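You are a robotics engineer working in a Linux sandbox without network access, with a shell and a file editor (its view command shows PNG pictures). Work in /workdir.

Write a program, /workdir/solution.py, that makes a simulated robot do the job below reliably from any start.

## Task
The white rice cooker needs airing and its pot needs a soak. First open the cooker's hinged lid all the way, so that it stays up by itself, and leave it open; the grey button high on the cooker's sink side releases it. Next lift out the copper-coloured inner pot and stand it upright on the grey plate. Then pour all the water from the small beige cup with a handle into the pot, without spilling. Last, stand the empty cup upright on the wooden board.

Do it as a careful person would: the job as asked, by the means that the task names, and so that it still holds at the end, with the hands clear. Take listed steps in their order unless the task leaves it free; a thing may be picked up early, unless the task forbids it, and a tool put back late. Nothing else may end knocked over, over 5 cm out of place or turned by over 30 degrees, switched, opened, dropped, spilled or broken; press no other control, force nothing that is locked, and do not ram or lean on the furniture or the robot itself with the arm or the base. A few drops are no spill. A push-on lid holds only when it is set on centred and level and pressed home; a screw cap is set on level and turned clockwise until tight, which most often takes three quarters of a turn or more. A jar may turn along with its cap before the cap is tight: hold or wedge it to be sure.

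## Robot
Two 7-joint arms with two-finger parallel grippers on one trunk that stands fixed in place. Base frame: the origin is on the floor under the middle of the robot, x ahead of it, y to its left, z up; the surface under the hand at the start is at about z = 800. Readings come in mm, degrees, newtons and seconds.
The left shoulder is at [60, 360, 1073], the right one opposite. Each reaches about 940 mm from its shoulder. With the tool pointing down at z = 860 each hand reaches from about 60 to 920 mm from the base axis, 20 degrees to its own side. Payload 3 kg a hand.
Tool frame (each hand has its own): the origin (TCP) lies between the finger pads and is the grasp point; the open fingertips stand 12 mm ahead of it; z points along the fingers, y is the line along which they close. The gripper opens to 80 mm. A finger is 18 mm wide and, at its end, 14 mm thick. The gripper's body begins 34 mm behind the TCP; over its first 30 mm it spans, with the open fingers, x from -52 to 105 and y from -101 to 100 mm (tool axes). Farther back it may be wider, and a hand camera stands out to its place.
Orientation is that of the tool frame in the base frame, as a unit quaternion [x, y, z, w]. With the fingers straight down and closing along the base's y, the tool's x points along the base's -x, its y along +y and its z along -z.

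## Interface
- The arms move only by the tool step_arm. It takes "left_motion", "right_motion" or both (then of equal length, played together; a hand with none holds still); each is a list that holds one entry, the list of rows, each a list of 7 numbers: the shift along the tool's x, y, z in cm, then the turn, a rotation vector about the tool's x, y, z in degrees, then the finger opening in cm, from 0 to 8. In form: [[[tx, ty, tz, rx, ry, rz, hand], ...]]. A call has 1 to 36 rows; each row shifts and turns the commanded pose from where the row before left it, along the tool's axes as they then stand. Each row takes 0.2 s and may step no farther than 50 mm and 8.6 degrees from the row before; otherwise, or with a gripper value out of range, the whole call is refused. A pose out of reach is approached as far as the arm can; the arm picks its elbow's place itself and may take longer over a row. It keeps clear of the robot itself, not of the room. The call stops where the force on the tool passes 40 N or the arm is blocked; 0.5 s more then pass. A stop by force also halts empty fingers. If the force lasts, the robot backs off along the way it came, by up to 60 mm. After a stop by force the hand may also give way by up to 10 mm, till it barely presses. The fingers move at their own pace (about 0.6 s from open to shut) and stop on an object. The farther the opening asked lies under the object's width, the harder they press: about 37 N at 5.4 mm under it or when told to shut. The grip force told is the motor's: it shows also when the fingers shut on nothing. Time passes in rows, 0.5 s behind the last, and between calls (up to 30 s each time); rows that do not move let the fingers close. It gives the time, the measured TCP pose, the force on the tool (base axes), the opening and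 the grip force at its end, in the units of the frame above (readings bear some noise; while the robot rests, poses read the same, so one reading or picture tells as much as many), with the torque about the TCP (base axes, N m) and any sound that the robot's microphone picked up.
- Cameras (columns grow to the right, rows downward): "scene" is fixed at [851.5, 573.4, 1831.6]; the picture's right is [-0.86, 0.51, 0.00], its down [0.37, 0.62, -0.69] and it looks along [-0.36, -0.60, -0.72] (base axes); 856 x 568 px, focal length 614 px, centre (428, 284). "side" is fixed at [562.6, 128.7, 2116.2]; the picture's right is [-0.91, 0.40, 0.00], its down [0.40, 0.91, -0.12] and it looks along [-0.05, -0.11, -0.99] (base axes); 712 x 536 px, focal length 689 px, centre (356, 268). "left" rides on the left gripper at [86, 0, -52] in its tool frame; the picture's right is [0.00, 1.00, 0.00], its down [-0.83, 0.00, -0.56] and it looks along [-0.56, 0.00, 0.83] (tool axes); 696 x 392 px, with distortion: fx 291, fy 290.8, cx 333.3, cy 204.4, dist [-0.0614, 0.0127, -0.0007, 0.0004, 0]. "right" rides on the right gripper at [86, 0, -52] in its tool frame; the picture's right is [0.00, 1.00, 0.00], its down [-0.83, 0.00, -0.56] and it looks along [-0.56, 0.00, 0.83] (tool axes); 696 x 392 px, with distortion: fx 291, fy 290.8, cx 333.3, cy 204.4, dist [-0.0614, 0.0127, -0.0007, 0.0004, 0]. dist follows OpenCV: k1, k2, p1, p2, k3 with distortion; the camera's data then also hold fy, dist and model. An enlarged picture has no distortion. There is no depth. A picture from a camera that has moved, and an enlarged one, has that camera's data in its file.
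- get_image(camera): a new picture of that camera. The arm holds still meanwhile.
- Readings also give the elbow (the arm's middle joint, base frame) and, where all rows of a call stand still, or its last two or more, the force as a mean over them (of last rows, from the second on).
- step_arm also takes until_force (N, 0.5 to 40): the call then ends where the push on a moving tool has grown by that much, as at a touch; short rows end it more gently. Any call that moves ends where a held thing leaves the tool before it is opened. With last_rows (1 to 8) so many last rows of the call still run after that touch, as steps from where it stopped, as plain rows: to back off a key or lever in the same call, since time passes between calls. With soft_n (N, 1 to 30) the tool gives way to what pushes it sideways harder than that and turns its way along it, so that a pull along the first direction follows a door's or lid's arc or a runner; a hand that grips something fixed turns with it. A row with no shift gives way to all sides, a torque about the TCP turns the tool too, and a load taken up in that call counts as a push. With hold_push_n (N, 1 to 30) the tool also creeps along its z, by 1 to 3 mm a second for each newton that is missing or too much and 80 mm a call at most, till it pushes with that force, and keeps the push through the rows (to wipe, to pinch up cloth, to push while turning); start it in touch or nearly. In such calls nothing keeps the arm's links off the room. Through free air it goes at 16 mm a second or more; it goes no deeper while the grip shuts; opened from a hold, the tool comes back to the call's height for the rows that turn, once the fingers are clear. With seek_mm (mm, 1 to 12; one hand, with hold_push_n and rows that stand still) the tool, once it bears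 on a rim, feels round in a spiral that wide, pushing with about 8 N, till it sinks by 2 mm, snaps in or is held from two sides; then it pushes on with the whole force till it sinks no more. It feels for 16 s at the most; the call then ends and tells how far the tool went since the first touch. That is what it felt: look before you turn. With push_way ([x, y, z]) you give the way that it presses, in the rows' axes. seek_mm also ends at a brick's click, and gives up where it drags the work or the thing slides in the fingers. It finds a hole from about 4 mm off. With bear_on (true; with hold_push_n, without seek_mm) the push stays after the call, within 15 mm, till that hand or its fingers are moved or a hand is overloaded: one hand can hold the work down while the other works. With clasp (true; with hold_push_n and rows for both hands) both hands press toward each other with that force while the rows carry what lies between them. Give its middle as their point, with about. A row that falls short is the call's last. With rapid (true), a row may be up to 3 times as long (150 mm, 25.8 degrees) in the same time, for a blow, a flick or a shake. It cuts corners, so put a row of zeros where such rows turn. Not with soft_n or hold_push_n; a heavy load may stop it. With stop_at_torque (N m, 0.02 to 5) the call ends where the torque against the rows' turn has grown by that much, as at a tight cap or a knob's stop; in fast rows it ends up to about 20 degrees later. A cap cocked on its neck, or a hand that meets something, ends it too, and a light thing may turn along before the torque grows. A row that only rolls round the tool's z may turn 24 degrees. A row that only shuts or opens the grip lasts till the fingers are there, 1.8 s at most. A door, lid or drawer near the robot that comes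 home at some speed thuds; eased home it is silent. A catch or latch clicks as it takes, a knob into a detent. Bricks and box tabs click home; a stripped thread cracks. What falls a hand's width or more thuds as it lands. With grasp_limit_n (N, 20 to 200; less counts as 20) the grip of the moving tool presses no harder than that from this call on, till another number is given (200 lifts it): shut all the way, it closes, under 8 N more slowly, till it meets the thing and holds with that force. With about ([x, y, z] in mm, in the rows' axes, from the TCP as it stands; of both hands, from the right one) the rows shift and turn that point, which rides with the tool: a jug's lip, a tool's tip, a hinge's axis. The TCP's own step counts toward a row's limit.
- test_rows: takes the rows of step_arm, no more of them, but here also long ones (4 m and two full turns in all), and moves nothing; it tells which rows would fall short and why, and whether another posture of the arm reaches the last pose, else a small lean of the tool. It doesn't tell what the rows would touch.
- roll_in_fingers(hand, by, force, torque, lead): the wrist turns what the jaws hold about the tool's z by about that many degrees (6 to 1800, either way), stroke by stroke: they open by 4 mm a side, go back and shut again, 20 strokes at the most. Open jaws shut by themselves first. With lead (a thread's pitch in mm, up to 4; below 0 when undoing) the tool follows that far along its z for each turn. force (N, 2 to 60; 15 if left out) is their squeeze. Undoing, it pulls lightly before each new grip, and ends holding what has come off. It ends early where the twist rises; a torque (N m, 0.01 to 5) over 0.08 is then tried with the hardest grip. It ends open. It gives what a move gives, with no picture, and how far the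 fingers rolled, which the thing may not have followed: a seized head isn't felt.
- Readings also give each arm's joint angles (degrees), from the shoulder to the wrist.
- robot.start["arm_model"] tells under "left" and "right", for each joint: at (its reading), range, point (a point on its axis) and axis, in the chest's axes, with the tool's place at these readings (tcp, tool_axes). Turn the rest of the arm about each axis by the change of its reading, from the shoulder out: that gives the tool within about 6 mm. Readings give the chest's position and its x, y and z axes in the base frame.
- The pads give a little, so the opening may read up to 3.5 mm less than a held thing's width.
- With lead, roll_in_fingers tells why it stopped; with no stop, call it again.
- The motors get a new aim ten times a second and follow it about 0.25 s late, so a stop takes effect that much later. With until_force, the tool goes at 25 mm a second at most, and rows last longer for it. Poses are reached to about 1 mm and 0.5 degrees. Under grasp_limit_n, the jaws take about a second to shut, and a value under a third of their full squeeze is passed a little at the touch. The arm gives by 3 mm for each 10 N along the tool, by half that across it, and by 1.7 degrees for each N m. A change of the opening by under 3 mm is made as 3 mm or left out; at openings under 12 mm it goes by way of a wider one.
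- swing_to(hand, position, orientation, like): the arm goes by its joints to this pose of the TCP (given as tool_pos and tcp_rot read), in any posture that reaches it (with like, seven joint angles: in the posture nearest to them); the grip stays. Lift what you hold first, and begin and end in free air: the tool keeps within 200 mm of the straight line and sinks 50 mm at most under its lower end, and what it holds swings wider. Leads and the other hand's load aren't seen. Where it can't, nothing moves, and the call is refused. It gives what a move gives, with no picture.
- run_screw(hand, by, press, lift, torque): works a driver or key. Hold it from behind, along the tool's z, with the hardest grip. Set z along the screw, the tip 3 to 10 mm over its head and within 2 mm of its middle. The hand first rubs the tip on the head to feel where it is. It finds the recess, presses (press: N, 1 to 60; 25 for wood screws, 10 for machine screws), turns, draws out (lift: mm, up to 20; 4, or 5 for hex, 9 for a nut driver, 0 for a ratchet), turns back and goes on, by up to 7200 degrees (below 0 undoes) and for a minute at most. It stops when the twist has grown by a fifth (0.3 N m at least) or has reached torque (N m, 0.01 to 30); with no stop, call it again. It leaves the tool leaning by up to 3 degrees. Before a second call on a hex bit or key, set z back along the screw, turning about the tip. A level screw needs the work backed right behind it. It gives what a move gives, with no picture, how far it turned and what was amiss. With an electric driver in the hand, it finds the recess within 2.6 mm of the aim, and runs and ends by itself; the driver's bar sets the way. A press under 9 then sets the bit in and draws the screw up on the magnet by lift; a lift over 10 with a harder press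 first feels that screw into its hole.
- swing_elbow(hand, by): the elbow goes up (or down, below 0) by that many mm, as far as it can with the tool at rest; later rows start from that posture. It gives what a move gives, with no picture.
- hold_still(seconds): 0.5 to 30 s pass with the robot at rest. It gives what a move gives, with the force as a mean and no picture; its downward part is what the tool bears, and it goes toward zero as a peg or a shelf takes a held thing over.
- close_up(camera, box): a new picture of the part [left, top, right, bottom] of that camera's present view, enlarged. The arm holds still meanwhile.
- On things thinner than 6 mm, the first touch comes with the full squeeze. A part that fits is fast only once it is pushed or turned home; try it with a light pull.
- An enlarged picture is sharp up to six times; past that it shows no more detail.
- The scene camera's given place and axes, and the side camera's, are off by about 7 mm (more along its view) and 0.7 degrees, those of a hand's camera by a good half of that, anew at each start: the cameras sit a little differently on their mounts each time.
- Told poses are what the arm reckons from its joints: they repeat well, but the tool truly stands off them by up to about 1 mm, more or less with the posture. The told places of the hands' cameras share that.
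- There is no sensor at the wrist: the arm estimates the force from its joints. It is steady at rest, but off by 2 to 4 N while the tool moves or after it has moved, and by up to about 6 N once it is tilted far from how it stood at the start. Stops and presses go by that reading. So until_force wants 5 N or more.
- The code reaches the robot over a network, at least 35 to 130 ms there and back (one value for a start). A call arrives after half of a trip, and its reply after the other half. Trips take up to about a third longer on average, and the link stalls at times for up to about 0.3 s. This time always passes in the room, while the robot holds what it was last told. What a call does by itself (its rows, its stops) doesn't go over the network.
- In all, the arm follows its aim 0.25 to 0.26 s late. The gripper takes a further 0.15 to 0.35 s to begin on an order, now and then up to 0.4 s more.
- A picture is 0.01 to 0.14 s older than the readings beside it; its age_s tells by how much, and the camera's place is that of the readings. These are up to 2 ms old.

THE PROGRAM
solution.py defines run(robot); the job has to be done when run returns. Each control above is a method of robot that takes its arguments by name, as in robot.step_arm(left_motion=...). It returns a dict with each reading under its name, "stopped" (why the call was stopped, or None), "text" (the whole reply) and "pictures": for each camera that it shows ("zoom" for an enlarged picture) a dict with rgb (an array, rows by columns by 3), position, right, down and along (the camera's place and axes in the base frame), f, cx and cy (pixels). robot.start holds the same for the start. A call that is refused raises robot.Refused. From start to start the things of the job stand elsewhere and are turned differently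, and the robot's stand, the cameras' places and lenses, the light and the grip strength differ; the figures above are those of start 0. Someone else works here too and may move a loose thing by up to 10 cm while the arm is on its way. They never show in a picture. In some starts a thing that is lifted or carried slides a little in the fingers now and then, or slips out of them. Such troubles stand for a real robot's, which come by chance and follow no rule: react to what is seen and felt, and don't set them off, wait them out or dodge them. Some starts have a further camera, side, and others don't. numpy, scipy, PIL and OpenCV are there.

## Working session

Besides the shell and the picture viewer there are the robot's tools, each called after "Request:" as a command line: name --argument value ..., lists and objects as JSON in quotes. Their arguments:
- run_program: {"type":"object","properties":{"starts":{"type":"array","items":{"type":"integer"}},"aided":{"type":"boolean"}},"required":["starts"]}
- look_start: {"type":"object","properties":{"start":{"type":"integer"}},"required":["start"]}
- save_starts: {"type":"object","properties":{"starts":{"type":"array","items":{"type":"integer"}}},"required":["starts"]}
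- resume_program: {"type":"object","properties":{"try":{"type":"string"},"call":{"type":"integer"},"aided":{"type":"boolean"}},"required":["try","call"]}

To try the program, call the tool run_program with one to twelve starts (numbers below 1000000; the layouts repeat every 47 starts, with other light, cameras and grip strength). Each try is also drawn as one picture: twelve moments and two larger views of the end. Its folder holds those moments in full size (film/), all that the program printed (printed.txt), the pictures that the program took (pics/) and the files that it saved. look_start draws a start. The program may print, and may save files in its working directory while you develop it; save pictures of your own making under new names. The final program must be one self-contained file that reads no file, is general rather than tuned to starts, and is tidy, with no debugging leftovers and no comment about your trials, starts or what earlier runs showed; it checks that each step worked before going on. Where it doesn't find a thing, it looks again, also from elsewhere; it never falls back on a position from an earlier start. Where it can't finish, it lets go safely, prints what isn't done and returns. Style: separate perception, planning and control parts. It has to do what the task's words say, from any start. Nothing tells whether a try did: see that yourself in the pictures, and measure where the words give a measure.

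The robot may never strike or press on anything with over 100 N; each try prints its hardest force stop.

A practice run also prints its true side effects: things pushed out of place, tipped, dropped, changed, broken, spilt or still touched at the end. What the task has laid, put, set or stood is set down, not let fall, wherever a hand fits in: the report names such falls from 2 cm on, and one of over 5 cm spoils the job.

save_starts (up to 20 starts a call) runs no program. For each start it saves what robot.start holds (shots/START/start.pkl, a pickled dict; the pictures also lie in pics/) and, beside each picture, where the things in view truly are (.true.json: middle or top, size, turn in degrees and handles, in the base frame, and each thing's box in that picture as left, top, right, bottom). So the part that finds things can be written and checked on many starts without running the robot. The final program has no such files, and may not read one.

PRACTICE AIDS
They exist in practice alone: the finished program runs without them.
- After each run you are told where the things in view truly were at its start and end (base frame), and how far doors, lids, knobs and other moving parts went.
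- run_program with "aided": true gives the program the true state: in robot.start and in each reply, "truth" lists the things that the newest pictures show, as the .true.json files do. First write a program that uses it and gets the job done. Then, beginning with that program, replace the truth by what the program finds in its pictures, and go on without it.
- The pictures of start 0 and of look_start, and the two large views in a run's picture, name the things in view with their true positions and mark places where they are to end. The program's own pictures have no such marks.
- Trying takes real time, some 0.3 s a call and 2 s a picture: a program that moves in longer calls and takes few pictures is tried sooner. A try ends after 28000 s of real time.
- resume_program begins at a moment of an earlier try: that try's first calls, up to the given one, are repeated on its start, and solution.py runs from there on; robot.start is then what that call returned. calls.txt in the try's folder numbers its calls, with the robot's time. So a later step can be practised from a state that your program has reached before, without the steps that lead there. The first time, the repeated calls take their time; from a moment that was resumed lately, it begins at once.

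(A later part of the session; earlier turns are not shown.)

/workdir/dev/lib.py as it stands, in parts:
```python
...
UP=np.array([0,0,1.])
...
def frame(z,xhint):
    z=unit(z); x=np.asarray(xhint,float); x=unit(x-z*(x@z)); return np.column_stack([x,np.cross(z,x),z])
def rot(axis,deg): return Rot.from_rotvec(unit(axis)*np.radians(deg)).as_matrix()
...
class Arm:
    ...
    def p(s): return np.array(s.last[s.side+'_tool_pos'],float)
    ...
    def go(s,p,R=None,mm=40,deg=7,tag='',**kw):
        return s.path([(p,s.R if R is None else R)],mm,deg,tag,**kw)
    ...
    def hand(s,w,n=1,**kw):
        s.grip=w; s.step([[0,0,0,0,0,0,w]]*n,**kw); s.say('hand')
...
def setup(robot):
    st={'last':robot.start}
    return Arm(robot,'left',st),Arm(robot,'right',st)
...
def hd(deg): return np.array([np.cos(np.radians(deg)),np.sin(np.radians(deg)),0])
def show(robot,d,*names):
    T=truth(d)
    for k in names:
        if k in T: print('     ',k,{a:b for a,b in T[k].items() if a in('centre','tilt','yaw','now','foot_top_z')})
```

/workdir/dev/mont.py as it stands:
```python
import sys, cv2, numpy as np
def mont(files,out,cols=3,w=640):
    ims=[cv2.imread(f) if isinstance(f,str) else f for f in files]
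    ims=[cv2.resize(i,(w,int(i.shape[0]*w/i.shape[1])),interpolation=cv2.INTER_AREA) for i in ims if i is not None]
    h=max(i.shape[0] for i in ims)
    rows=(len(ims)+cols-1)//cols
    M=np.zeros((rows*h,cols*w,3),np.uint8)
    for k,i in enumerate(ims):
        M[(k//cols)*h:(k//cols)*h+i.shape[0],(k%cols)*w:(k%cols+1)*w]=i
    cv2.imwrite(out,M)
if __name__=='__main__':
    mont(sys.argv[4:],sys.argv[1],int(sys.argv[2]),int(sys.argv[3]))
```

Request:
resume_program --try "006_start1" --call 41 --aided true

```text
start 1: the program ran to its end; ended at 65 s after 17 calls; force stops 0; side effects: inner pot is still touched; picture: runs/007_start1/film.png
truly, at the start (base frame, mm): rice cooker lid middle [767.0, 110.0, 1016.0], turned to 1.5 degrees (shut 0.0, open 86.0); side plate middle [337.0, 160.0, 810.0], turned 6.0 degrees; cup middle [362.0, -34.0, 834.0], turned -7.0 degrees; wooden board middle [485.0, -324.0, 806.0], turned -12.0 degrees
truly, at the end (base frame, mm): rice cooker lid middle [789.0, -29.0, 1121.0], turned to 86.0 degrees (shut 0.0, open 86.0); inner pot middle [728.0, 138.0, 1043.0], turned -95.0 degrees; side plate middle [337.0, 160.0, 810.0], turned 6.0 degrees; cup middle [362.0, -34.0, 834.0], turned -7.0 degrees; wooden board middle [485.0, -324.0, 806.0], turned -12.0 degrees; lid release button middle [745.0, 249.0, 963.0], slid to -0.0 (shut 0.0, open 5.0); rice cooker middle [767.0, 112.0, 894.0], turned -81.0 degrees; plush cloth middle [568.0, 122.0, 806.0], its own corners [[479.0, 241.0, 803.0], [483.0, 7.0, 804.0], [545.0, 4.0, 808.0], [518.0, 239.0, 809.0]], 58% lying open; rice paddle middle [826.0, -232.0, 1054.0], turned 90.0 degrees; hand towel middle [569.0, -67.0, 811.0], its own corners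 [[490.0, -113.0, 803.0], [500.0, -118.0, 808.0], [504.0, -135.0, 809.0], [491.0, -111.0, 821.0]], 29% lying open; cast pot lid middle [1036.0, 69.0, 914.0], turned -78.0 degrees; steel pot lid middle [871.0, 382.0, 811.0], turned -90.0 degrees
truly, parts that move: rice cooker lid turns from 0 (shut) to 86 (open) degrees: 1.5 at the start, 1.5 to 86 on the way, 86 at the end; lid release button slides from 0 (shut) to 5 (open) mm: -0 at the start, -0 to -0 on the way, -0 at the end; cook lever slides from 0 (shut) to 14 (open) mm: -0 at the start, -0 to -0 on the way, -0 at the end; tap knob turns from 0 (shut) to 180 (open) degrees: 0 at the start, 0 to 0 on the way, 0 at the end; soap pump slides from 0 (shut) to 16 (open) mm: -0 at the start, -0 to -0 on the way, -0 at the end; right soap box clip turns from 0 (shut) to 90 (open) degrees: 60 at the start, 60 to 60 on the way, 60 at the end; stove knob turns from 0 (shut) to 160 (open) degrees: 0 at the start, 0 to 0 on the way, 0 at the end
t_top_z': [800.0, 989.0]}
40 err 1.1/0.2 left t 46.0 p [ 695.8  171.1 1034.3] z [0.01, -0.0, -1.0] F [ 2.2 -1.2 -5.7] M [-0.16, -0.07, -0.23] w 11.2 g 37.3 q [44.9, 25.1, -33.6, 94.4, 14.9, 64.7, 57.4] el [230.9, 254.0, 1330.0] stop None None
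      inner pot {'centre': [764.0, 116.0, 959.0], 'yaw': -90.0, 'tilt': 5, 'foot_top_z': [888.0, 1030.0]}
      rice cooker {'centre': [767.0, 112.0, 894.0], 'yaw': -81.0, 'tilt': 0, 'foot_top_z': [800.0, 989.0]}
70 err 0.7/0.2 left t 47.9 p [ 695.   171.4 1063.1] z [0.0, -0.0, -1.0] F [ 2.4 -1.4 -5.2] M [-0.18, 0.13, -0.01] w 11.2 g 36.8 q [44.9, 23.7, -33.8, 91.9, 13.9, 68.4, 58.1] el [227.3, 258.9, 1335.1] stop None None
      inner pot {'centre': [764.0, 115.0, 988.0], 'yaw': -90.0, 'tilt': 4, 'foot_top_z': [918.0, 1059.0]}
      rice cooker {'centre': [767.0, 112.0, 894.0], 'yaw': -81.0, 'tilt': 0, 'foot_top_z': [800.0, 989.0]}
100 err 0.6/0.1 left t 49.9 p [ 694.9  171.5 1094.1] z [0.01, -0.0, -1.0] F [ 1.3 -1.9 -6. ] M [-0.14, -0.14, -0.11] w 11.2 g 36.7 q [44.6, 22.5, -33.9, 88.8, 13.0, 72.3, 58.7] el [224.1, 262.9, 1338.8] stop None None
      inner pot {'centre': [764.0, 115.0, 1019.0], 'yaw': -90.0, 'tilt': 4, 'foot_top_z': [949.0, 1090.0]}
      rice cooker {'centre': [767.0, 112.0, 894.0], 'yaw': -81.0, 'tilt': 0, 'foot_top_z': [800.0, 989.0]}
140 err 0.8/0.3 left t 52.1 p [ 694.8  170.6 1134.4] z [0.01, 0.0, -1.0] F [-0.3 -0.4 -3. ] M [0.02, -0.18, 0.01] w 10.8 g 36.6 q [44.0, 22.0, -33.9, 83.5, 12.2, 78.0, 59.5] el [222.9, 267.1, 1339.9] stop None None
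      inner pot {'centre': [740.0, 127.0, 1034.0], 'yaw': -93.0, 'tilt': 24, 'foot_top_z': [924.0, 1145.0]}
      rice cooker {'centre': [767.0, 112.0, 894.0], 'yaw': -81.0, 'tilt': 0, 'foot_top_z': [800.0, 989.0]}
160 err 0.9/0.2 left t 53.6 p [ 695.7  171.1 1153.4] z [0.01, 0.0, -1.0] F [ 1.5  0.  -3. ] M [0.09, 0.04, -0.04] w 10.1 g 36.9 q [43.4, 22.1, -33.8, 80.6, 12.1, 80.6, 59.8] el [223.9, 267.8, 1339.8] stop None None
      inner pot {'centre': [728.0, 138.0, 1043.0], 'yaw': -96.0, 'tilt': 34, 'foot_top_z': [917.0, 1170.0]}
      rice cooker {'centre': [767.0, 112.0, 894.0], 'yaw': -81.0, 'tilt': 0, 'foot_top_z': [800.0, 989.0]}
      inner pot {'centre': [728.0, 138.0, 1043.0], 'yaw': -95.0, 'tilt': 34, 'foot_top_z': [917.0, 1170.0]}
      inner pot {'centre': [728.0, 138.0, 1043.0], 'yaw': -95.0, 'tilt': 34, 'foot_top_z': [917.0, 1170.0]}
      inner pot {'centre': [728.0, 138.0, 1043.0], 'yaw': -95.0, 'tilt': 34, 'foot_top_z': [917.0, 1170.0]}
```

```bash
cd /workdir; head -16 runs/007_start1/printed.txt | grep -v 'rice cooker' | cut -c1-160; python3 dev/mont.py out/m1.png 2 800 $(ls runs/007_start1/pics/*.png | tail -4)
```

```text
hand left t 40.1 p [694.9 170.9 993.6] z [0.01, 0.0, -1.0] F [ 0.5 -1.  -1.4] M [0.09, 0.02, 0.0] w 11.5 g 36.7 q [44.9, 27.4, -33.1, 97.3, 16.7, 59.9, 56.2] el
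hand left t 41.3 p [694.9 171.  993.7] z [0.01, 0.0, -1.0] F [ 0.  -1.5 -1.1] M [0.11, -0.03, -0.01] w 11.5 g 37.0 q [44.9, 27.4, -33.1, 97.3, 16.7, 59.9, 56.2]
      inner pot {'centre': [767.0, 112.0, 926.0], 'yaw': -91.0, 'tilt': 0, 'foot_top_z': [866.0, 987.0]}
5 err 1.1/0.4 left t 42.3 p [694.6 171.3 997.7] z [0.0, 0.0, -1.0] F [ 1.  -0.8 -3.6] M [0.06, 0.09, -0.01] w 11.5 g 37.2 q [44.9, 27.2, -33.2, 97.0, 16.4, 60.6
      inner pot {'centre': [766.0, 114.0, 928.0], 'yaw': -90.0, 'tilt': 1, 'foot_top_z': [864.0, 992.0]}
10 err 1.2/0.1 left t 43.4 p [ 694.7  171.3 1004.8] z [0.01, 0.0, -1.0] F [ 0.6  0.1 -3. ] M [-0.02, 0.08, -0.03] w 11.2 g 37.0 q [45.0, 26.7, -33.3, 96.5, 16.1
      inner pot {'centre': [764.0, 116.0, 931.0], 'yaw': -90.0, 'tilt': 4, 'foot_top_z': [861.0, 1000.0]}
20 err 1.8/0.2 left t 44.4 p [ 695.   170.  1012.2] z [0.0, -0.0, -1.0] F [ 3.1 -2.2 -4.1] M [-0.04, 0.11, -0.12] w 11.2 g 37.1 q [45.0, 26.3, -33.3, 95.9, 15.9
      inner pot {'centre': [764.0, 115.0, 937.0], 'yaw': -90.0, 'tilt': 5, 'foot_top_z': [865.0, 1009.0]}
40 err 1.1/0.2 left t 46.0 p [ 695.8  171.1 1034.3] z [0.01, -0.0, -1.0] F [ 2.2 -1.2 -5.7] M [-0.16, -0.07, -0.23] w 11.2 g 37.3 q [44.9, 25.1, -33.6, 94.4, 14
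      inner pot {'centre': [764.0, 116.0, 959.0], 'yaw': -90.0, 'tilt': 5, 'foot_top_z': [888.0, 1030.0]}
70 err 0.7/0.2 left t 47.9 p [ 695.   171.4 1063.1] z [0.0, -0.0, -1.0] F [ 2.4 -1.4 -5.2] M [-0.18, 0.13, -0.01] w 11.2 g 36.8 q [44.9, 23.7, -33.8, 91.9, 13.9
```

View /workdir/out/m1.png

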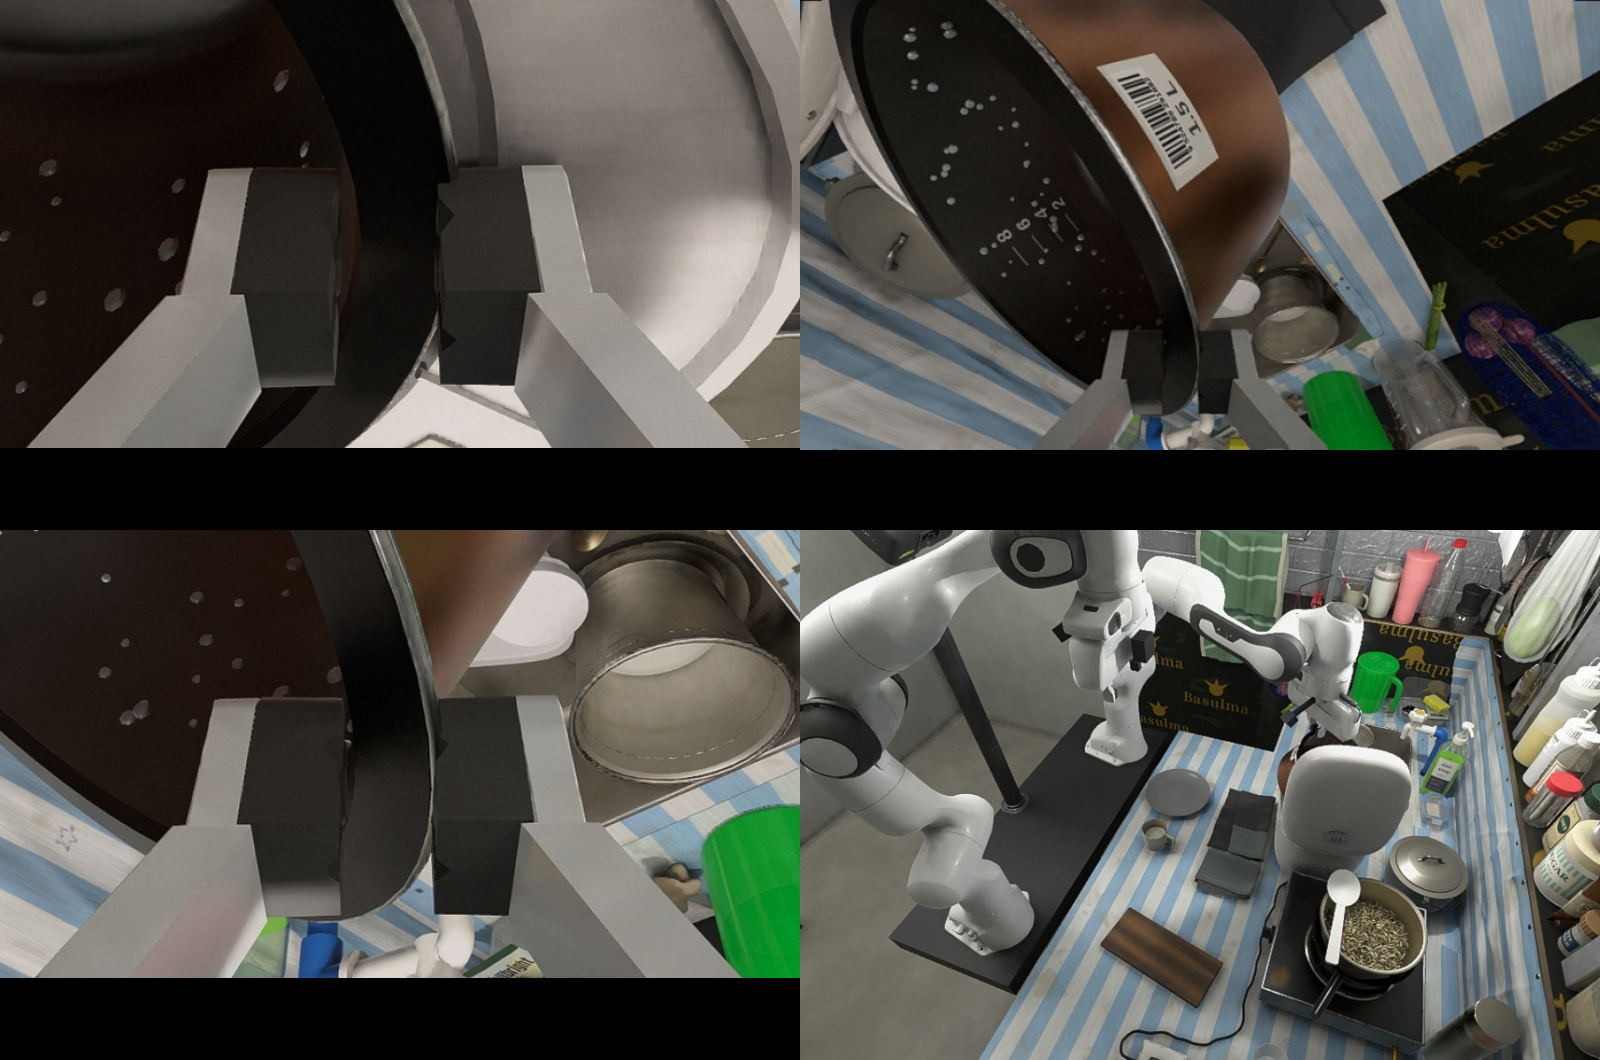

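```bash
cd /workdir; tail -1 runs/007_start1/calls.txt; cat > dev/e1.py <<'E'
def run(robot):
    L,Rr=setup(robot)
    L.grip=0
    d=hd(140)
    L.go(L.p+UP*60,mm=8); show(robot,L.last,'inner pot')
    pl=np.array([337,160,809.])
    con=pl-d*70+UP*2
    g=con+d*72+UP*230
    L.go([g[0]+60,g[1],L.p[2]],mm=15); show(robot,L.last,'inner pot')
    L.go(g,mm=15); show(robot,L.last,'inner pot')
    robot.get_image(camera='scene')
    robot.close_up(camera='left',box=[230,230,440,380])
    L.go(g-UP*25,mm=4); show(robot,L.last,'inner pot','side plate')
    for a in np.arange(68,34,-4):
        L.go(con+205*(d*np.cos(np.radians(a))+UP*np.sin(np.radians(a)))+UP*7,mm=5,tag=str(a)); show(robot,L.last,'inner pot','side plate')
    L.hand(3.5,3)
    L.go(L.p+UP*100); show(robot,L.last,'inner pot','side plate')
    robot.get_image(camera='scene')
    robot.get_image(camera='left')
E
cat dev/lib.py dev/e1.py > solution.py
```

```text
58 64.9 s hold_still
```

Request:
resume_program --try "007_start1" --call 58 --aided true

```text
start 1: the program crashed; ended at 86 s after 15 calls; force stops 0; side effects: none; picture: runs/008_start1/film.png
truly, at the start (base frame, mm): rice cooker lid middle [767.0, 110.0, 1016.0], turned to 1.5 degrees (shut 0.0, open 86.0); side plate middle [337.0, 160.0, 810.0], turned 6.0 degrees; cup middle [362.0, -34.0, 834.0], turned -7.0 degrees; wooden board middle [485.0, -324.0, 806.0], turned -12.0 degrees
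truly, at the end (base frame, mm): rice cooker lid middle [789.0, -29.0, 1121.0], turned to 86.0 degrees (shut 0.0, open 86.0); inner pot middle [733.0, 137.0, 1042.0], turned -99.0 degrees; side plate middle [337.0, 160.0, 810.0], turned 6.0 degrees; cup middle [362.0, -34.0, 834.0], turned -7.0 degrees; wooden board middle [485.0, -324.0, 806.0], turned -12.0 degrees; plush cloth middle [568.0, 122.0, 806.0], its own corners [[479.0, 241.0, 803.0], [483.0, 7.0, 804.0], [545.0, 4.0, 808.0], [518.0, 239.0, 809.0]], 58% lying open; hand towel middle [569.0, -67.0, 811.0], its own corners [[490.0, -113.0, 803.0], [500.0, -118.0, 808.0], [504.0, -135.0, 809.0], [491.0, -111.0, 821.0]], 29% lying open
truly, parts that move: rice cooker lid turns from 0 (shut) to 86 (open) degrees: 1.5 at the start, 1.5 to 86 on the way, 86 at the end; lid release button slides from 0 (shut) to 5 (open) mm: -0 at the start, -0 to -0 on the way, -0 at the end; stove knob turns from 0 (shut) to 160 (open) degrees: 0 at the start, 0 to 0 on the way, 0 at the end; right soap box clip turns from 0 (shut) to 90 (open) degrees: 60 at the start, 60 to 60 on the way, 60 at the end
0, 810.0], 'yaw': 6.0, 'tilt': 0, 'foot_top_z': [800.0, 820.0]}
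48 err 0.9/0.0 left t 83.1 p [285.1 203.2 969.6] z [0.01, 0.0, -1.0] F [ 0.8 -0.2 -1.1] M [0.16, 0.14, 0.09] w 0.0 g 26.4 q [48.8, -46.1, -17.3, 173.7, -16.1, 52.0, 96.6] el [-35.9, 506.1, 1349.0] stop None None
      inner pot {'centre': [733.0, 137.0, 1042.0], 'yaw': -99.0, 'tilt': 36, 'foot_top_z': [912.0, 1172.0]}
      side plate {'centre': [337.0, 160.0, 810.0], 'yaw': 6.0, 'tilt': 0, 'foot_top_z': [800.0, 820.0]}
44 err 0.7/0.0 left t 84.3 p [278.1 210.3 960.6] z [0.01, 0.0, -1.0] F [1.  0.8 0.7] M [0.03, 0.13, 0.05] w 0.0 g 26.3 q [69.6, -57.2, -44.0, 173.7, -41.9, 61.7, 114.8] el [32.9, 598.8, 1294.0] stop None None
      inner pot {'centre': [733.0, 137.0, 1042.0], 'yaw': -99.0, 'tilt': 36, 'foot_top_z': [912.0, 1172.0]}
      side plate {'centre': [337.0, 160.0, 810.0], 'yaw': 6.0, 'tilt': 0, 'foot_top_z': [800.0, 820.0]}
40 err 8.4/0.0 left t 85.4 p [275.6 212.4 955.3] z [0.01, 0.0, -1.0] F [ 0.2 -0.2  0.4] M [0.02, -0.07, 0.04] w 0.0 g 26.6 q [73.8, -61.1, -49.6, 173.8, -47.6, 65.1, 118.7] el [50.0, 618.1, 1272.9] stop None None
      inner pot {'centre': [733.0, 137.0, 1042.0], 'yaw': -99.0, 'tilt': 36, 'foot_top_z': [912.0, 1172.0]}
      side plate {'centre': [337.0, 160.0, 810.0], 'yaw': 6.0, 'tilt': 0, 'foot_top_z': [800.0, 820.0]}
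36 err 22.1/0.0 left t 86.2 p [275.6 212.3 954.5] z [0.01, 0.0, -1.0] F [0.3 0.2 0.4] M [-0.04, 0.05, 0.02] w 0.0 g 26.4 q [73.7, -60.9, -49.7, 173.9, -47.8, 64.9, 118.7] el [50.0, 618.1, 1272.9] stop None None
Traceback (most recent call last):
  File "solution.py", line 82, in run
    L.go(con+205*(d*np.cos(np.radians(a))+UP*np.sin(np.radians(a)))+UP*7,mm=5,tag=str(a)); show(robot,L.last,'inner pot','side plate')
    ~~~~^^^^^^^^^^^^^^^^^^^^^^^^^^^^^^^^^^^^^^^^^^^^^^^^^^^^^^^^^^^^^^^^^^^^^^^^^^^^^^^^^
  File "solution.py", line 42, in go
    return s.path([(p,s.R if R is None else R)],mm,deg,tag,**kw)
           ~~~~~~^^^^^^^^^^^^^^^^^^^^^^^^^^^^^^^^^^^^^^^^^^^^^^^
  File "solution.py", line 46, in path
    if not s.last['stopped'] and np.linalg.norm(s.p-way[-1][0])>15 and not kw: raise RuntimeError('short')
                                                                               ^^^^^^^^^^^^^^^^^^^^^^^^^^^
RuntimeError: short
```

```bash
cd /workdir; head -12 runs/008_start1/printed.txt | cut -c1-260; python3 dev/mont.py out/m1.png 2 800 $(ls runs/008_start1/pics/*.png | tail -2) runs/008_start1/film/0[01]*.png
```

```text
 err 36.9/0.2 left t 66.0 p [ 694.4  171.  1176.3] z [0.01, 0.0, -1.0] F [ 0.9  1.2 -1.3] M [-0.07, 0.06, 0.1] w 0.0 g 26.2 q [42.7, 22.2, -33.7, 77.0, 12.0, 84.0, 59.9] el [225.0, 269.9, 1339.9] stop stopped in row 4 (left hand): the held thing left the tool;
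      inner pot {'centre': [733.0, 137.0, 1042.0], 'yaw': -99.0, 'tilt': 36, 'foot_top_z': [912.0, 1172.0]}
 err 1.3/0.1 left t 70.7 p [ 396.4  160.4 1175.9] z [0.01, 0.0, -1.0] F [ 1.1 -0.5 -0.3] M [0.06, 0.02, 0.09] w 0.0 g 26.4 q [53.9, -32.7, -18.4, 133.3, -10.4, 78.0, 90.4] el [19.0, 459.9, 1380.9] stop None None
      inner pot {'centre': [733.0, 137.0, 1042.0], 'yaw': -99.0, 'tilt': 36, 'foot_top_z': [912.0, 1172.0]}
 err 0.9/0.0 left t 73.3 p [ 334.6  161.6 1041.2] z [0.01, 0.0, -1.0] F [ 0.7 -1.2  0.6] M [0.09, 0.1, -0.01] w 0.0 g 25.9 q [53.3, -38.0, -16.9, 157.4, -12.4, 59.7, 96.1] el [0.3, 479.9, 1371.2] stop None None
      inner pot {'centre': [733.0, 137.0, 1042.0], 'yaw': -99.0, 'tilt': 36, 'foot_top_z': [912.0, 1172.0]}
 err 0.7/0.2 left t 75.7 p [ 335.8  161.  1016.5] z [0.01, 0.0, -1.0] F [ 1.2 -0.6  0. ] M [0.23, 0.14, 0.15] w 0.0 g 25.9 q [52.9, -35.4, -17.4, 159.5, -12.5, 55.0, 95.8] el [8.0, 469.1, 1375.7] stop None None
      inner pot {'centre': [733.0, 137.0, 1042.0], 'yaw': -99.0, 'tilt': 36, 'foot_top_z': [912.0, 1172.0]}
      side plate {'centre': [337.0, 160.0, 810.0], 'yaw': 6.0, 'tilt': 0, 'foot_top_z': [800.0, 820.0]}
68 err 0.7/0.0 left t 76.7 p [ 331.6  164.6 1008.7] z [0.01, 0.0, -1.0] F [ 0.7  0.1 -1.6] M [0.03, 0.02, 0.23] w 0.0 g 26.6 q [52.4, -35.8, -17.3, 161.1, -12.8, 53.9, 95.8] el [5.9, 471.0, 1375.0] stop None None
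      inner pot {'centre': [733.0, 137.0, 1042.0], 'yaw': -99.0, 'tilt': 36, 'foot_top_z': [912.0, 1172.0]}
      side plate {'centre': [337.0, 160.0, 810.0], 'yaw': 6.0, 'tilt': 0, 'foot_top_z': [800.0, 820.0]}
```

View /workdir/out/m1.png

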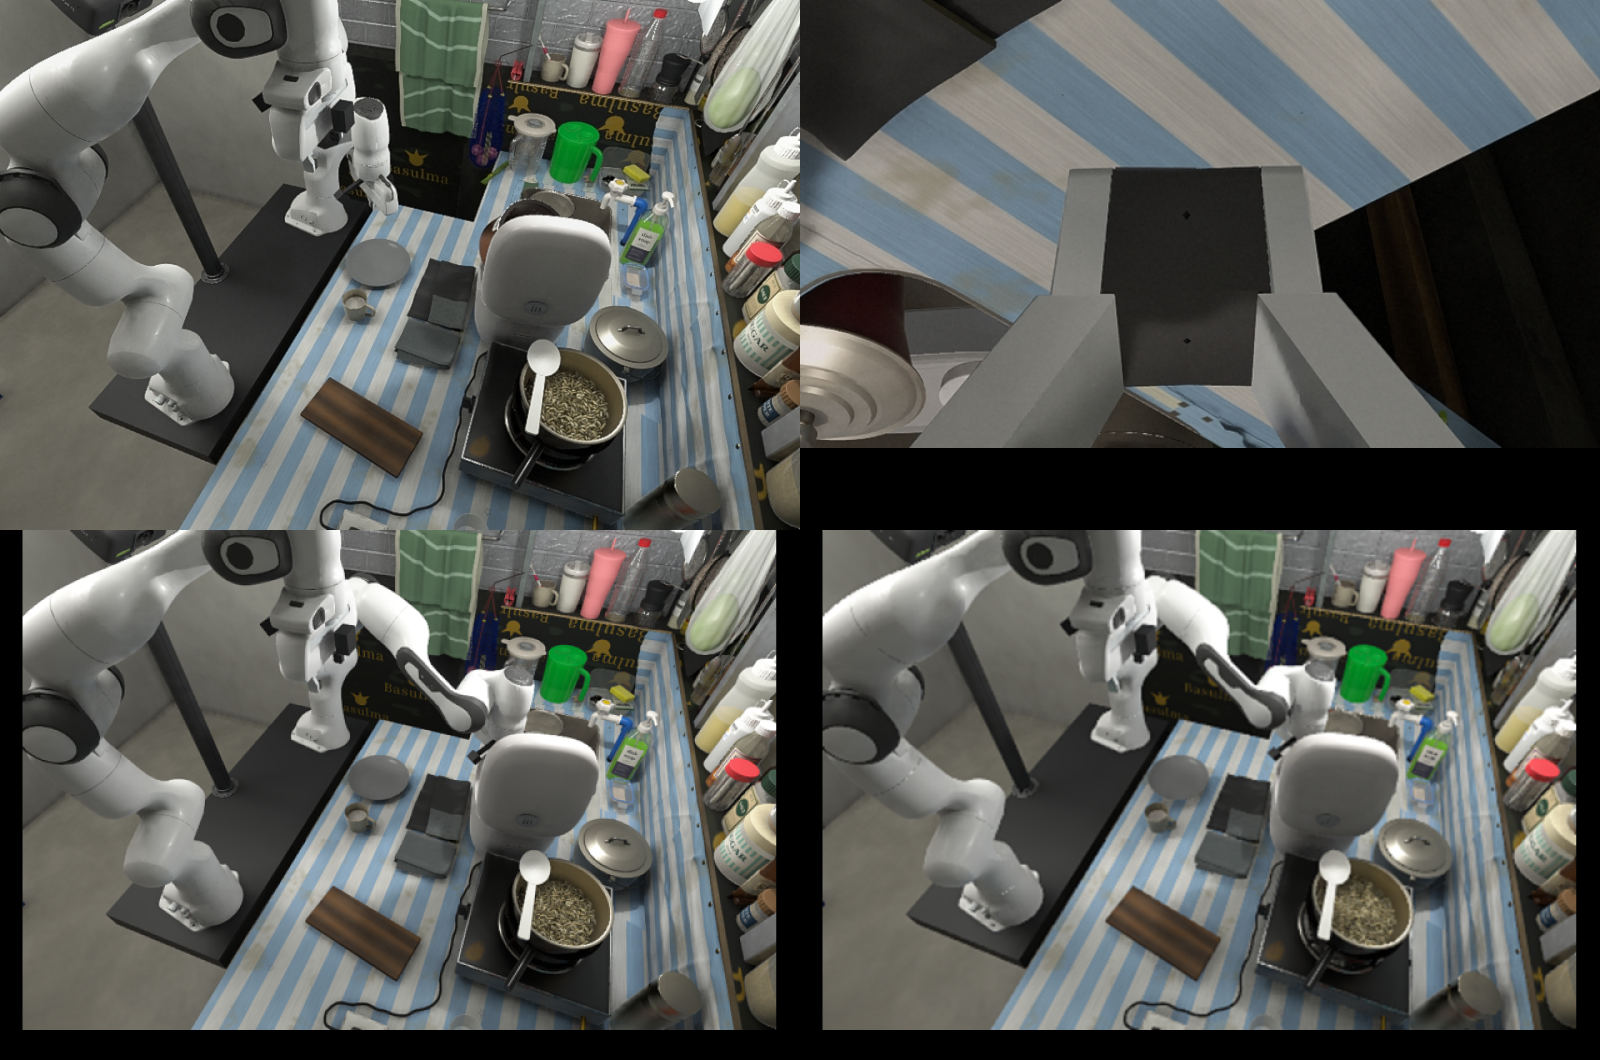

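```bash
cd /workdir; cat > dev/e1.py <<'E'
def run(robot):
    L,Rr=setup(robot)
    L.grip=0
    d=hd(140)
    robot.close_up(camera='left',box=[230,230,440,380])
    L.hand(3.6,3); show(robot,L.last,'inner pot')
    robot.close_up(camera='left',box=[230,230,440,380])
    p=L.p
    L.go(p-UP*26+d*4,mm=4,until_force=6); show(robot,L.last,'inner pot')
    robot.close_up(camera='left',box=[230,230,440,380])
    L.hand(0,4); show(robot,L.last,'inner pot')
    robot.close_up(camera='left',box=[230,230,440,380])
    p=L.p
    for dz in (10,30,60):
        L.go(p+UP*dz,mm=5,tag=str(dz)); show(robot,L.last,'inner pot')
    robot.close_up(camera='left',box=[230,230,440,380])
    R=L.R; p=L.p
    for a in (10,20,30,40):
        L.go(p,rot(np.cross(UP,d),a)@R,deg=3,tag='tilt %d'%a); show(robot,L.last,'inner pot')
    robot.close_up(camera='left',box=[230,230,440,380])
    for k in range(3):
        show(robot,robot.hold_still(seconds=3),'inner pot')
E
cat dev/lib.py dev/e1.py > solution.py
```

```text
(no output)
```

Request:
resume_program --try "007_start1" --call 58 --aided true

```text
start 1: the program ran to its end; ended at 93 s after 19 calls; force stops 0; side effects: none; picture: runs/009_start1/film.png
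truly, at the start (base frame, mm): rice cooker lid middle [767.0, 110.0, 1016.0], turned to 1.5 degrees (shut 0.0, open 86.0); side plate middle [337.0, 160.0, 810.0], turned 6.0 degrees; cup middle [362.0, -34.0, 834.0], turned -7.0 degrees; wooden board middle [485.0, -324.0, 806.0], turned -12.0 degrees
truly, at the end (base frame, mm): rice cooker lid middle [789.0, -29.0, 1121.0], turned to 86.0 degrees (shut 0.0, open 86.0); inner pot middle [769.0, 110.0, 1005.0], turned -89.0 degrees; side plate middle [337.0, 160.0, 810.0], turned 6.0 degrees; cup middle [362.0, -34.0, 834.0], turned -7.0 degrees; wooden board middle [485.0, -324.0, 806.0], turned -12.0 degrees; lid release button middle [745.0, 250.0, 963.0], slid to -0.0 (shut 0.0, open 5.0); rice cooker middle [767.0, 113.0, 894.0], turned -81.0 degrees; plush cloth middle [568.0, 122.0, 806.0], its own corners [[479.0, 241.0, 803.0], [483.0, 7.0, 804.0], [545.0, 4.0, 808.0], [518.0, 239.0, 809.0]], 58% lying open; rice paddle middle [826.0, -232.0, 1054.0], turned 90.0 degrees
truly, parts that move: rice cooker lid turns from 0 (shut) to 86 (open) degrees: 1.5 at the start, 1.5 to 86 on the way, 86 at the end; lid release button slides from 0 (shut) to 5 (open) mm: -0 at the start, -0 to -0 on the way, -0 at the end
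 -0.01] w 0.0 g 26.9 q [43.9, 20.9, -33.6, 84.5, 11.5, 77.7, 59.8] el [218.9, 270.0, 1344.0] stop None None
      inner pot {'centre': [769.0, 110.0, 1005.0], 'yaw': -89.0, 'tilt': 36, 'foot_top_z': [876.0, 1133.0]}
30 err 0.2/0.2 left t 74.1 p [ 691.5  173.8 1157.5] z [0.01, -0.0, -1.0] F [ 1.6  1.  -0.8] M [-0.21, 0.18, -0.01] w 0.0 g 27.7 q [43.4, 20.8, -33.5, 81.6, 11.3, 80.5, 60.0] el [220.1, 272.1, 1344.0] stop None None
      inner pot {'centre': [769.0, 110.0, 1005.0], 'yaw': -89.0, 'tilt': 36, 'foot_top_z': [876.0, 1133.0]}
60 err 0.8/0.1 left t 76.0 p [ 691.6  173.3 1186.6] z [0.01, 0.0, -1.0] F [ 1.  -0.3 -1. ] M [0.06, 0.03, 0.05] w 0.0 g 27.5 q [42.4, 21.4, -33.3, 76.4, 11.5, 85.1, 60.2] el [223.0, 272.8, 1341.9] stop None None
      inner pot {'centre': [769.0, 110.0, 1005.0], 'yaw': -89.0, 'tilt': 36, 'foot_top_z': [876.0, 1133.0]}
tilt 10 err 0.4/0.5 left t 77.5 p [ 691.9  173.3 1186.8] z [0.13, -0.1, -0.99] F [ 2.  -0.6 -1.4] M [0.07, 0.08, 0.09] w 0.0 g 28.1 q [44.2, 14.1, -33.1, 88.1, 12.5, 71.5, 59.6] el [194.0, 291.9, 1363.0] stop None None
      inner pot {'centre': [769.0, 110.0, 1005.0], 'yaw': -89.0, 'tilt': 36, 'foot_top_z': [876.0, 1133.0]}
tilt 20 err 0.5/0.5 left t 79.0 p [ 691.2  173.4 1186.4] z [0.27, -0.23, -0.94] F [-0.5  0.6 -1. ] M [-0.1, -0.07, -0.07] w 0.0 g 27.7 q [45.0, 7.3, -32.3, 99.4, 15.5, 56.5, 57.2] el [169.1, 314.0, 1378.1] stop None None
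      inner pot {'centre': [769.0, 110.0, 1005.0], 'yaw': -89.0, 'tilt': 36, 'foot_top_z': [876.0, 1133.0]}
tilt 30 err 0.8/0.3 left t 80.4 p [ 692.   173.5 1187.3] z [0.39, -0.31, -0.87] F [ 1.1 -0.4 -1.2] M [-0.11, -0.05, -0.03] w 0.0 g 27.8 q [45.1, 3.3, -31.4, 107.2, 20.1, 44.1, 53.1] el [153.2, 328.0, 1383.9] stop None None
      inner pot {'centre': [769.0, 110.0, 1005.0], 'yaw': -89.0, 'tilt': 36, 'foot_top_z': [876.0, 1133.0]}
tilt 40 err 1.2/0.4 left t 81.9 p [ 691.7  172.3 1186. ] z [0.5, -0.42, -0.76] F [ 1.   0.3 -0.4] M [-0.14, -0.09, -0.13] w 0.0 g 27.6 q [45.1, 0.5, -30.2, 114.0, 31.6, 32.0, 43.2] el [142.0, 336.9, 1387.9] stop None None
      inner pot {'centre': [769.0, 110.0, 1005.0], 'yaw': -89.0, 'tilt': 36, 'foot_top_z': [876.0, 1133.0]}
      inner pot {'centre': [769.0, 110.0, 1005.0], 'yaw': -89.0, 'tilt': 36, 'foot_top_z': [876.0, 1133.0]}
      inner pot {'centre': [769.0, 110.0, 1005.0], 'yaw': -89.0, 'tilt': 36, 'foot_top_z': [876.0, 1133.0]}
      inner pot {'centre': [769.0, 110.0, 1005.0], 'yaw': -89.0, 'tilt': 36, 'foot_top_z': [876.0, 1133.0]}
```

```bash
cd /workdir; head -8 runs/009_start1/printed.txt | cut -c1-260; python3 dev/mont.py out/m1.png 2 700 $(ls runs/009_start1/pics/*zoom.png | head -4) 
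```

```text
hand left t 66.9 p [ 694.8  170.9 1153.2] z [0.01, 0.0, -1.0] F [ 0.2  0.6 -0.6] M [-0.06, 0.01, 0.0] w 36.0 g 0.1 q [43.5, 21.9, -33.9, 80.9, 12.0, 80.4, 59.8] el [223.0, 267.9, 1340.9] stop None None
      inner pot {'centre': [769.0, 110.0, 1005.0], 'yaw': -89.0, 'tilt': 36, 'foot_top_z': [876.0, 1133.0]}
 err 0.4/0.0 left t 69.1 p [ 691.6  173.8 1127.3] z [0.01, 0.0, -1.0] F [1.1 1.2 1.1] M [-0.11, 0.16, 0.12] w 36.0 g 0.2 q [44.1, 20.9, -33.6, 85.9, 11.6, 76.2, 59.7] el [218.9, 270.0, 1344.0] stop None None
      inner pot {'centre': [769.0, 110.0, 1005.0], 'yaw': -89.0, 'tilt': 36, 'foot_top_z': [876.0, 1133.0]}
hand left t 71.5 p [ 691.6  173.7 1127.3] z [0.01, 0.0, -1.0] F [1.2 1.3 1.2] M [-0.13, 0.18, 0.12] w 0.0 g 27.2 q [44.1, 20.9, -33.6, 85.9, 11.6, 76.2, 59.7] el [218.9, 270.0, 1344.0] stop None None
      inner pot {'centre': [769.0, 110.0, 1005.0], 'yaw': -89.0, 'tilt': 36, 'foot_top_z': [876.0, 1133.0]}
10 err 0.3/0.0 left t 72.7 p [ 691.7  173.8 1137.6] z [0.01, 0.0, -1.0] F [ 1.7  1.2 -0.3] M [-0.08, 0.17, -0.01] w 0.0 g 26.9 q [43.9, 20.9, -33.6, 84.5, 11.5, 77.7, 59.8] el [218.9, 270.0, 1344.0] stop None None
      inner pot {'centre': [769.0, 110.0, 1005.0], 'yaw': -89.0, 'tilt': 36, 'foot_top_z': [876.0, 1133.0]}
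```

View /workdir/out/m1.png

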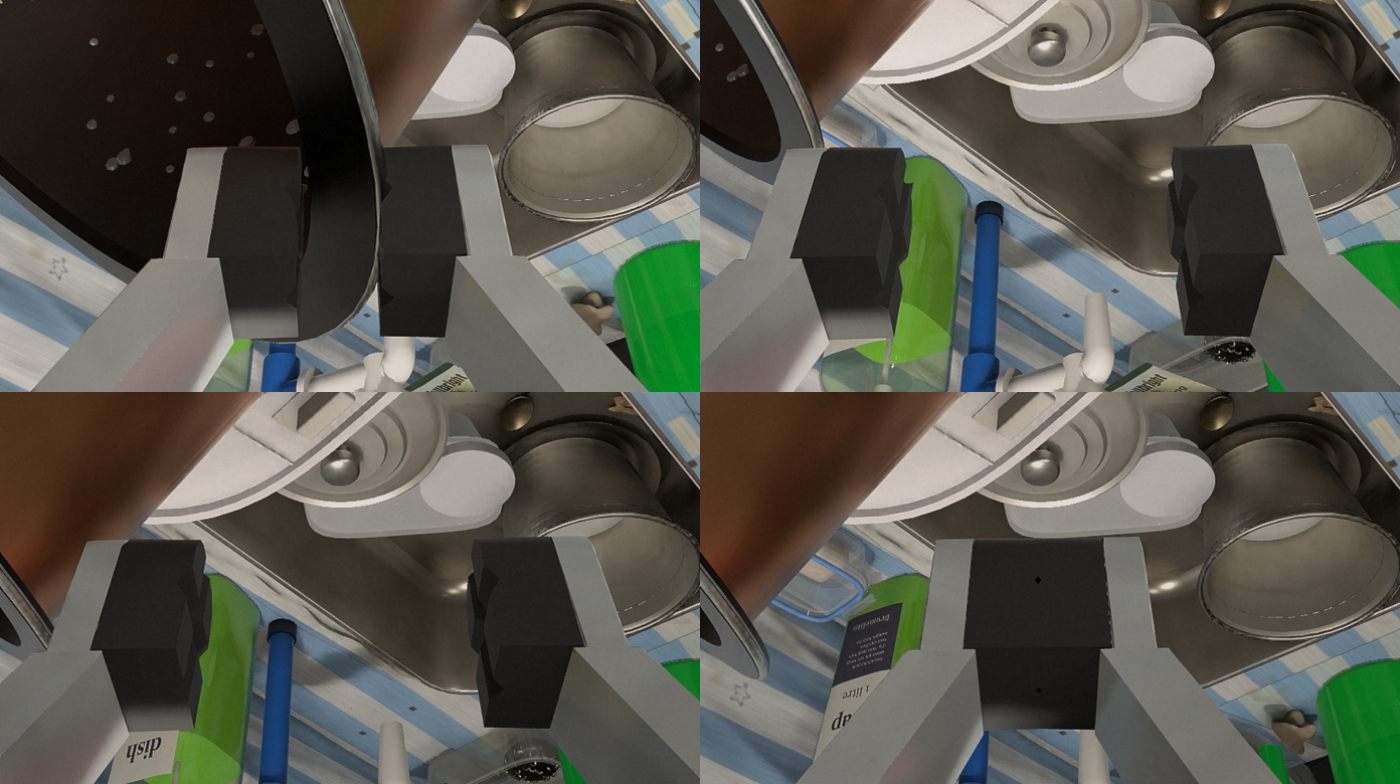

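```bash
cd /workdir; cat > dev/cam.py <<'E'
import json, numpy as np, cv2
def load(f):
    d=json.load(open(f.replace('.png','.json'))); d={k:(np.array(v) if isinstance(v,list) else v) for k,v in d.items()}
    d['rgb']=cv2.imread(f.replace('.json','.png'))[:,:,::-1].copy(); return d
def K(c): return np.array([[c['f'],0,c['cx']],[0,c.get('fy',c['f']),c['cy']],[0,0,1.]])
def ray(c,uv):
    uv=np.array(uv,float).reshape(-1,1,2)
    xy=cv2.undistortPoints(uv,K(c),c.get('dist',np.zeros(5))).reshape(-1,2)
    return xy[:,:1]*c['right']+xy[:,1:]*c['down']+c['along']
def onplane(c,uv,p0,n):
    r=ray(c,uv); t=((np.array(p0)-c['position'])@n)/(r@n); return c['position']+r*t[:,None]
def proj(c,P):
    P=np.array(P,float).reshape(-1,3)-c['position']
    X=np.column_stack([P@c['right'],P@c['down'],P@c['along']])
    return cv2.projectPoints(X,np.zeros(3),np.zeros(3),K(c),c.get('dist',np.zeros(5)))[0].reshape(-1,2)
E
ls runs/008_start1/pics runs/009_start1/pics; cd dev; python3 -c "
from cam import *
import glob
f=sorted(glob.glob('../runs/008_start1/pics/*zoom.png'))[-1]; c=load(f); print(c['rgb'].shape,{k:v for k,v in c.items() if k!='rgb'})
s=c['rgb'].shape[1]/800
t=dict(c); t['position']=np.array([86,0,-52.]); t['right']=np.array([0,1.,0]); t['down']=np.array([-.8267,0,-.5627]); t['along']=np.array([-.5627,0,.8267])
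np.set_printoptions(precision=1,suppress=True)
for uv in [(311,168),(460,168),(302,292),(470,292),(270,169),(255,293),(315,294),(456,294)]:
    print(uv,onplane(t,np.array(uv)*s,[9,0,0],np.array([1.,0,0])))
for uv in [(322,385),(451,385)]:
    print(uv,onplane(t,np.array(uv)*s,[-9,0,0],np.array([1.,0,0])))
"
```

```text
runs/008_start1/pics:
081_scene.json
081_scene.png
082_zoom.json
082_zoom.png

runs/009_start1/pics:
077_zoom.json
077_zoom.png
080_zoom.json
080_zoom.png
082_zoom.json
082_zoom.png
084_zoom.json
084_zoom.png
089_zoom.json
089_zoom.png
095_zoom.json
095_zoom.png
(390, 696, 3) {'position': array([ 278.7,   94.6, 1093.4]), 'right': array([-0.7657,  0.6431, -0.0044]), 'down': array([0.5275, 0.6319, 0.5678]), 'along': array([ 0.3679,  0.4324, -0.8231]), 'f': 728.7, 'cx': 343.7, 'cy': -64.4, 'age_s': 0.052}
(311, 168) [[ 9.  -9.6 11.8]]
(460, 168) [[ 9.   7.4 11.8]]
(302, 292) [[ 9.  -9.3 -3.6]]
(470, 292) [[ 9.   7.5 -3.6]]
(270, 169) [[  9.  -14.3  11.7]]
(255, 293) [[  9.  -13.9  -3.7]]
(315, 294) [[ 9.  -7.9 -3.8]]
(456, 294) [[ 9.   6.1 -3.8]]
(322, 385) [[-9.  -8.2 -3.5]]
(451, 385) [[-9.   6.2 -3.5]]
```

```bash
cd /workdir; grep -n . runs/009_start1/calls.txt | sed -n '58,64p'; cat > dev/e1.py <<'E'
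def run(robot):
    L,Rr=setup(robot)
    d=hd(140); t=np.cross(UP,d)
    c=np.array([769,110,1005.]); T=np.radians(36)
    a=-d*np.sin(T)+UP*np.cos(T); e=d*np.cos(T)+UP*np.sin(T)
    REL=15; DEP=20
    R=rot(t,-(36-REL))@frame(-UP,hd(230))
    g=c+a*(60-DEP)+e*88
    L.grip=5
    L.go(g-R[:,2]*60,R)
    robot.get_image(camera='left')
    L.go(g,R,mm=5,until_force=6); show(robot,L.last,'inner pot')
    robot.get_image(camera='left')
    L.hand(0,4); show(robot,L.last,'inner pot')
    robot.close_up(camera='left',box=[230,230,440,392])
    p=L.p
    for dz in (10,30,60):
        L.go(p+UP*dz,mm=5,tag=str(dz)); show(robot,L.last,'inner pot')
    robot.close_up(camera='left',box=[230,230,440,392])
    L.go(p+UP*100+d*30,mm=5); show(robot,L.last,'inner pot')
    R=L.R; p=L.p
    for a in (10,20,30,40):
        L.go(p+d*a,rot(t,a)@R,deg=3,tag='tilt %d'%a); show(robot,L.last,'inner pot')
    robot.close_up(camera='left',box=[230,230,440,392])
    for k in range(3):
        show(robot,robot.hold_still(seconds=3),'inner pot')
    robot.get_image(camera='left')
E
cat dev/lib.py dev/e1.py > solution.py
```

```text
58:58 64.9 s hold_still
59:59 65.1 s close_up
60:60 66.9 s step_arm
61:61 67.0 s close_up
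62:62 69.1 s step_arm
63:63 69.2 s close_up
64:64 71.5 s step_arm
```

Request:
resume_program --try "009_start1" --call 60 --aided true

```text
start 1: the program crashed; ended at 69 s after 1 calls; force stops 0; side effects: none; picture: runs/010_start1/film.png
truly, at the start (base frame, mm): rice cooker lid middle [767.0, 110.0, 1016.0], turned to 1.5 degrees (shut 0.0, open 86.0); side plate middle [337.0, 160.0, 810.0], turned 6.0 degrees; cup middle [362.0, -34.0, 834.0], turned -7.0 degrees; wooden board middle [485.0, -324.0, 806.0], turned -12.0 degrees
truly, at the end (base frame, mm): rice cooker lid middle [789.0, -29.0, 1121.0], turned to 86.0 degrees (shut 0.0, open 86.0); inner pot middle [769.0, 110.0, 1005.0], turned -89.0 degrees; side plate middle [337.0, 160.0, 810.0], turned 6.0 degrees; cup middle [362.0, -34.0, 834.0], turned -7.0 degrees; wooden board middle [485.0, -324.0, 806.0], turned -12.0 degrees; lid release button middle [745.0, 250.0, 963.0], slid to -0.0 (shut 0.0, open 5.0); rice cooker middle [767.0, 113.0, 894.0], turned -81.0 degrees; plush cloth middle [568.0, 122.0, 806.0], its own corners [[479.0, 241.0, 803.0], [483.0, 7.0, 804.0], [545.0, 4.0, 808.0], [518.0, 239.0, 809.0]], 58% lying open; rice paddle middle [826.0, -232.0, 1054.0], turned 90.0 degrees; cast pot lid middle [1036.0, 69.0, 914.0], turned -78.0 degrees; hand towel middle [569.0, -67.0, 811.0], its own corners [[490.0, -113.0, 803.0], [500.0, -118.0, 808.0], [504.0, -135.0, 809.0], [491.0, -111.0, 821.0]], 29% lying open; steel bowl middle [888.0, -224.0, 988.0], turned -90.0 degrees; cast pot middle [1036.0, 69.0, 847.0], turned -90.0 degrees; steel pot lid middle [871.0, 382.0, 811.0], turned -90.0 degrees; sugar stick middle [1172.0, 105.0, 1133.0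], turned -100.0 degrees; sugar stick middle [1174.0, 125.0, 1133.0], turned -120.0 degrees
truly, parts that move: rice cooker lid turns from 0 (shut) to 86 (open) degrees: 1.5 at the start, 1.5 to 86 on the way, 86 at the end; lid release button slides from 0 (shut) to 5 (open) mm: -0 at the start, -0 to -0 on the way, -0 at the end
 err 30.3/8.8 left t 68.7 p [ 725.5  145.8 1148. ] z [-0.16, 0.13, -0.98] F [1.7 0.2 1.4] M [0.03, 0.08, 0.15] w 50.0 g 0.1 q [30.3, 48.8, -29.7, 34.9, 16.6, 110.5, 62.2] el [327.0, 251.9, 1226.9] stop None None
Traceback (most recent call last):
  File "solution.py", line 77, in run
    L.go(g-R[:,2]*60,R)
    ~~~~^^^^^^^^^^^^^^^
  File "solution.py", line 42, in go
    return s.path([(p,s.R if R is None else R)],mm,deg,tag,**kw)
           ~~~~~~^^^^^^^^^^^^^^^^^^^^^^^^^^^^^^^^^^^^^^^^^^^^^^^
  File "solution.py", line 46, in path
    if not s.last['stopped'] and np.linalg.norm(s.p-way[-1][0])>15 and not kw: raise RuntimeError('short')
                                                                               ^^^^^^^^^^^^^^^^^^^^^^^^^^^
RuntimeError: short
```

```bash
cd /workdir; sed -i 's/REL=15; DEP=20/REL=36; DEP=16/; s/g=c+a\*(60-DEP)+e\*88/g=c+a*60+e*92+R[:,2]*DEP+d*4/; s/g-R\[:,2\]\*60,R/g-R[:,2]*50,R/; s/for a in (10,20,30,40)/for a in (10,20,30,36)/' dev/e1.py; cat dev/lib.py dev/e1.py > solution.py
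```

```text
(no output)
```

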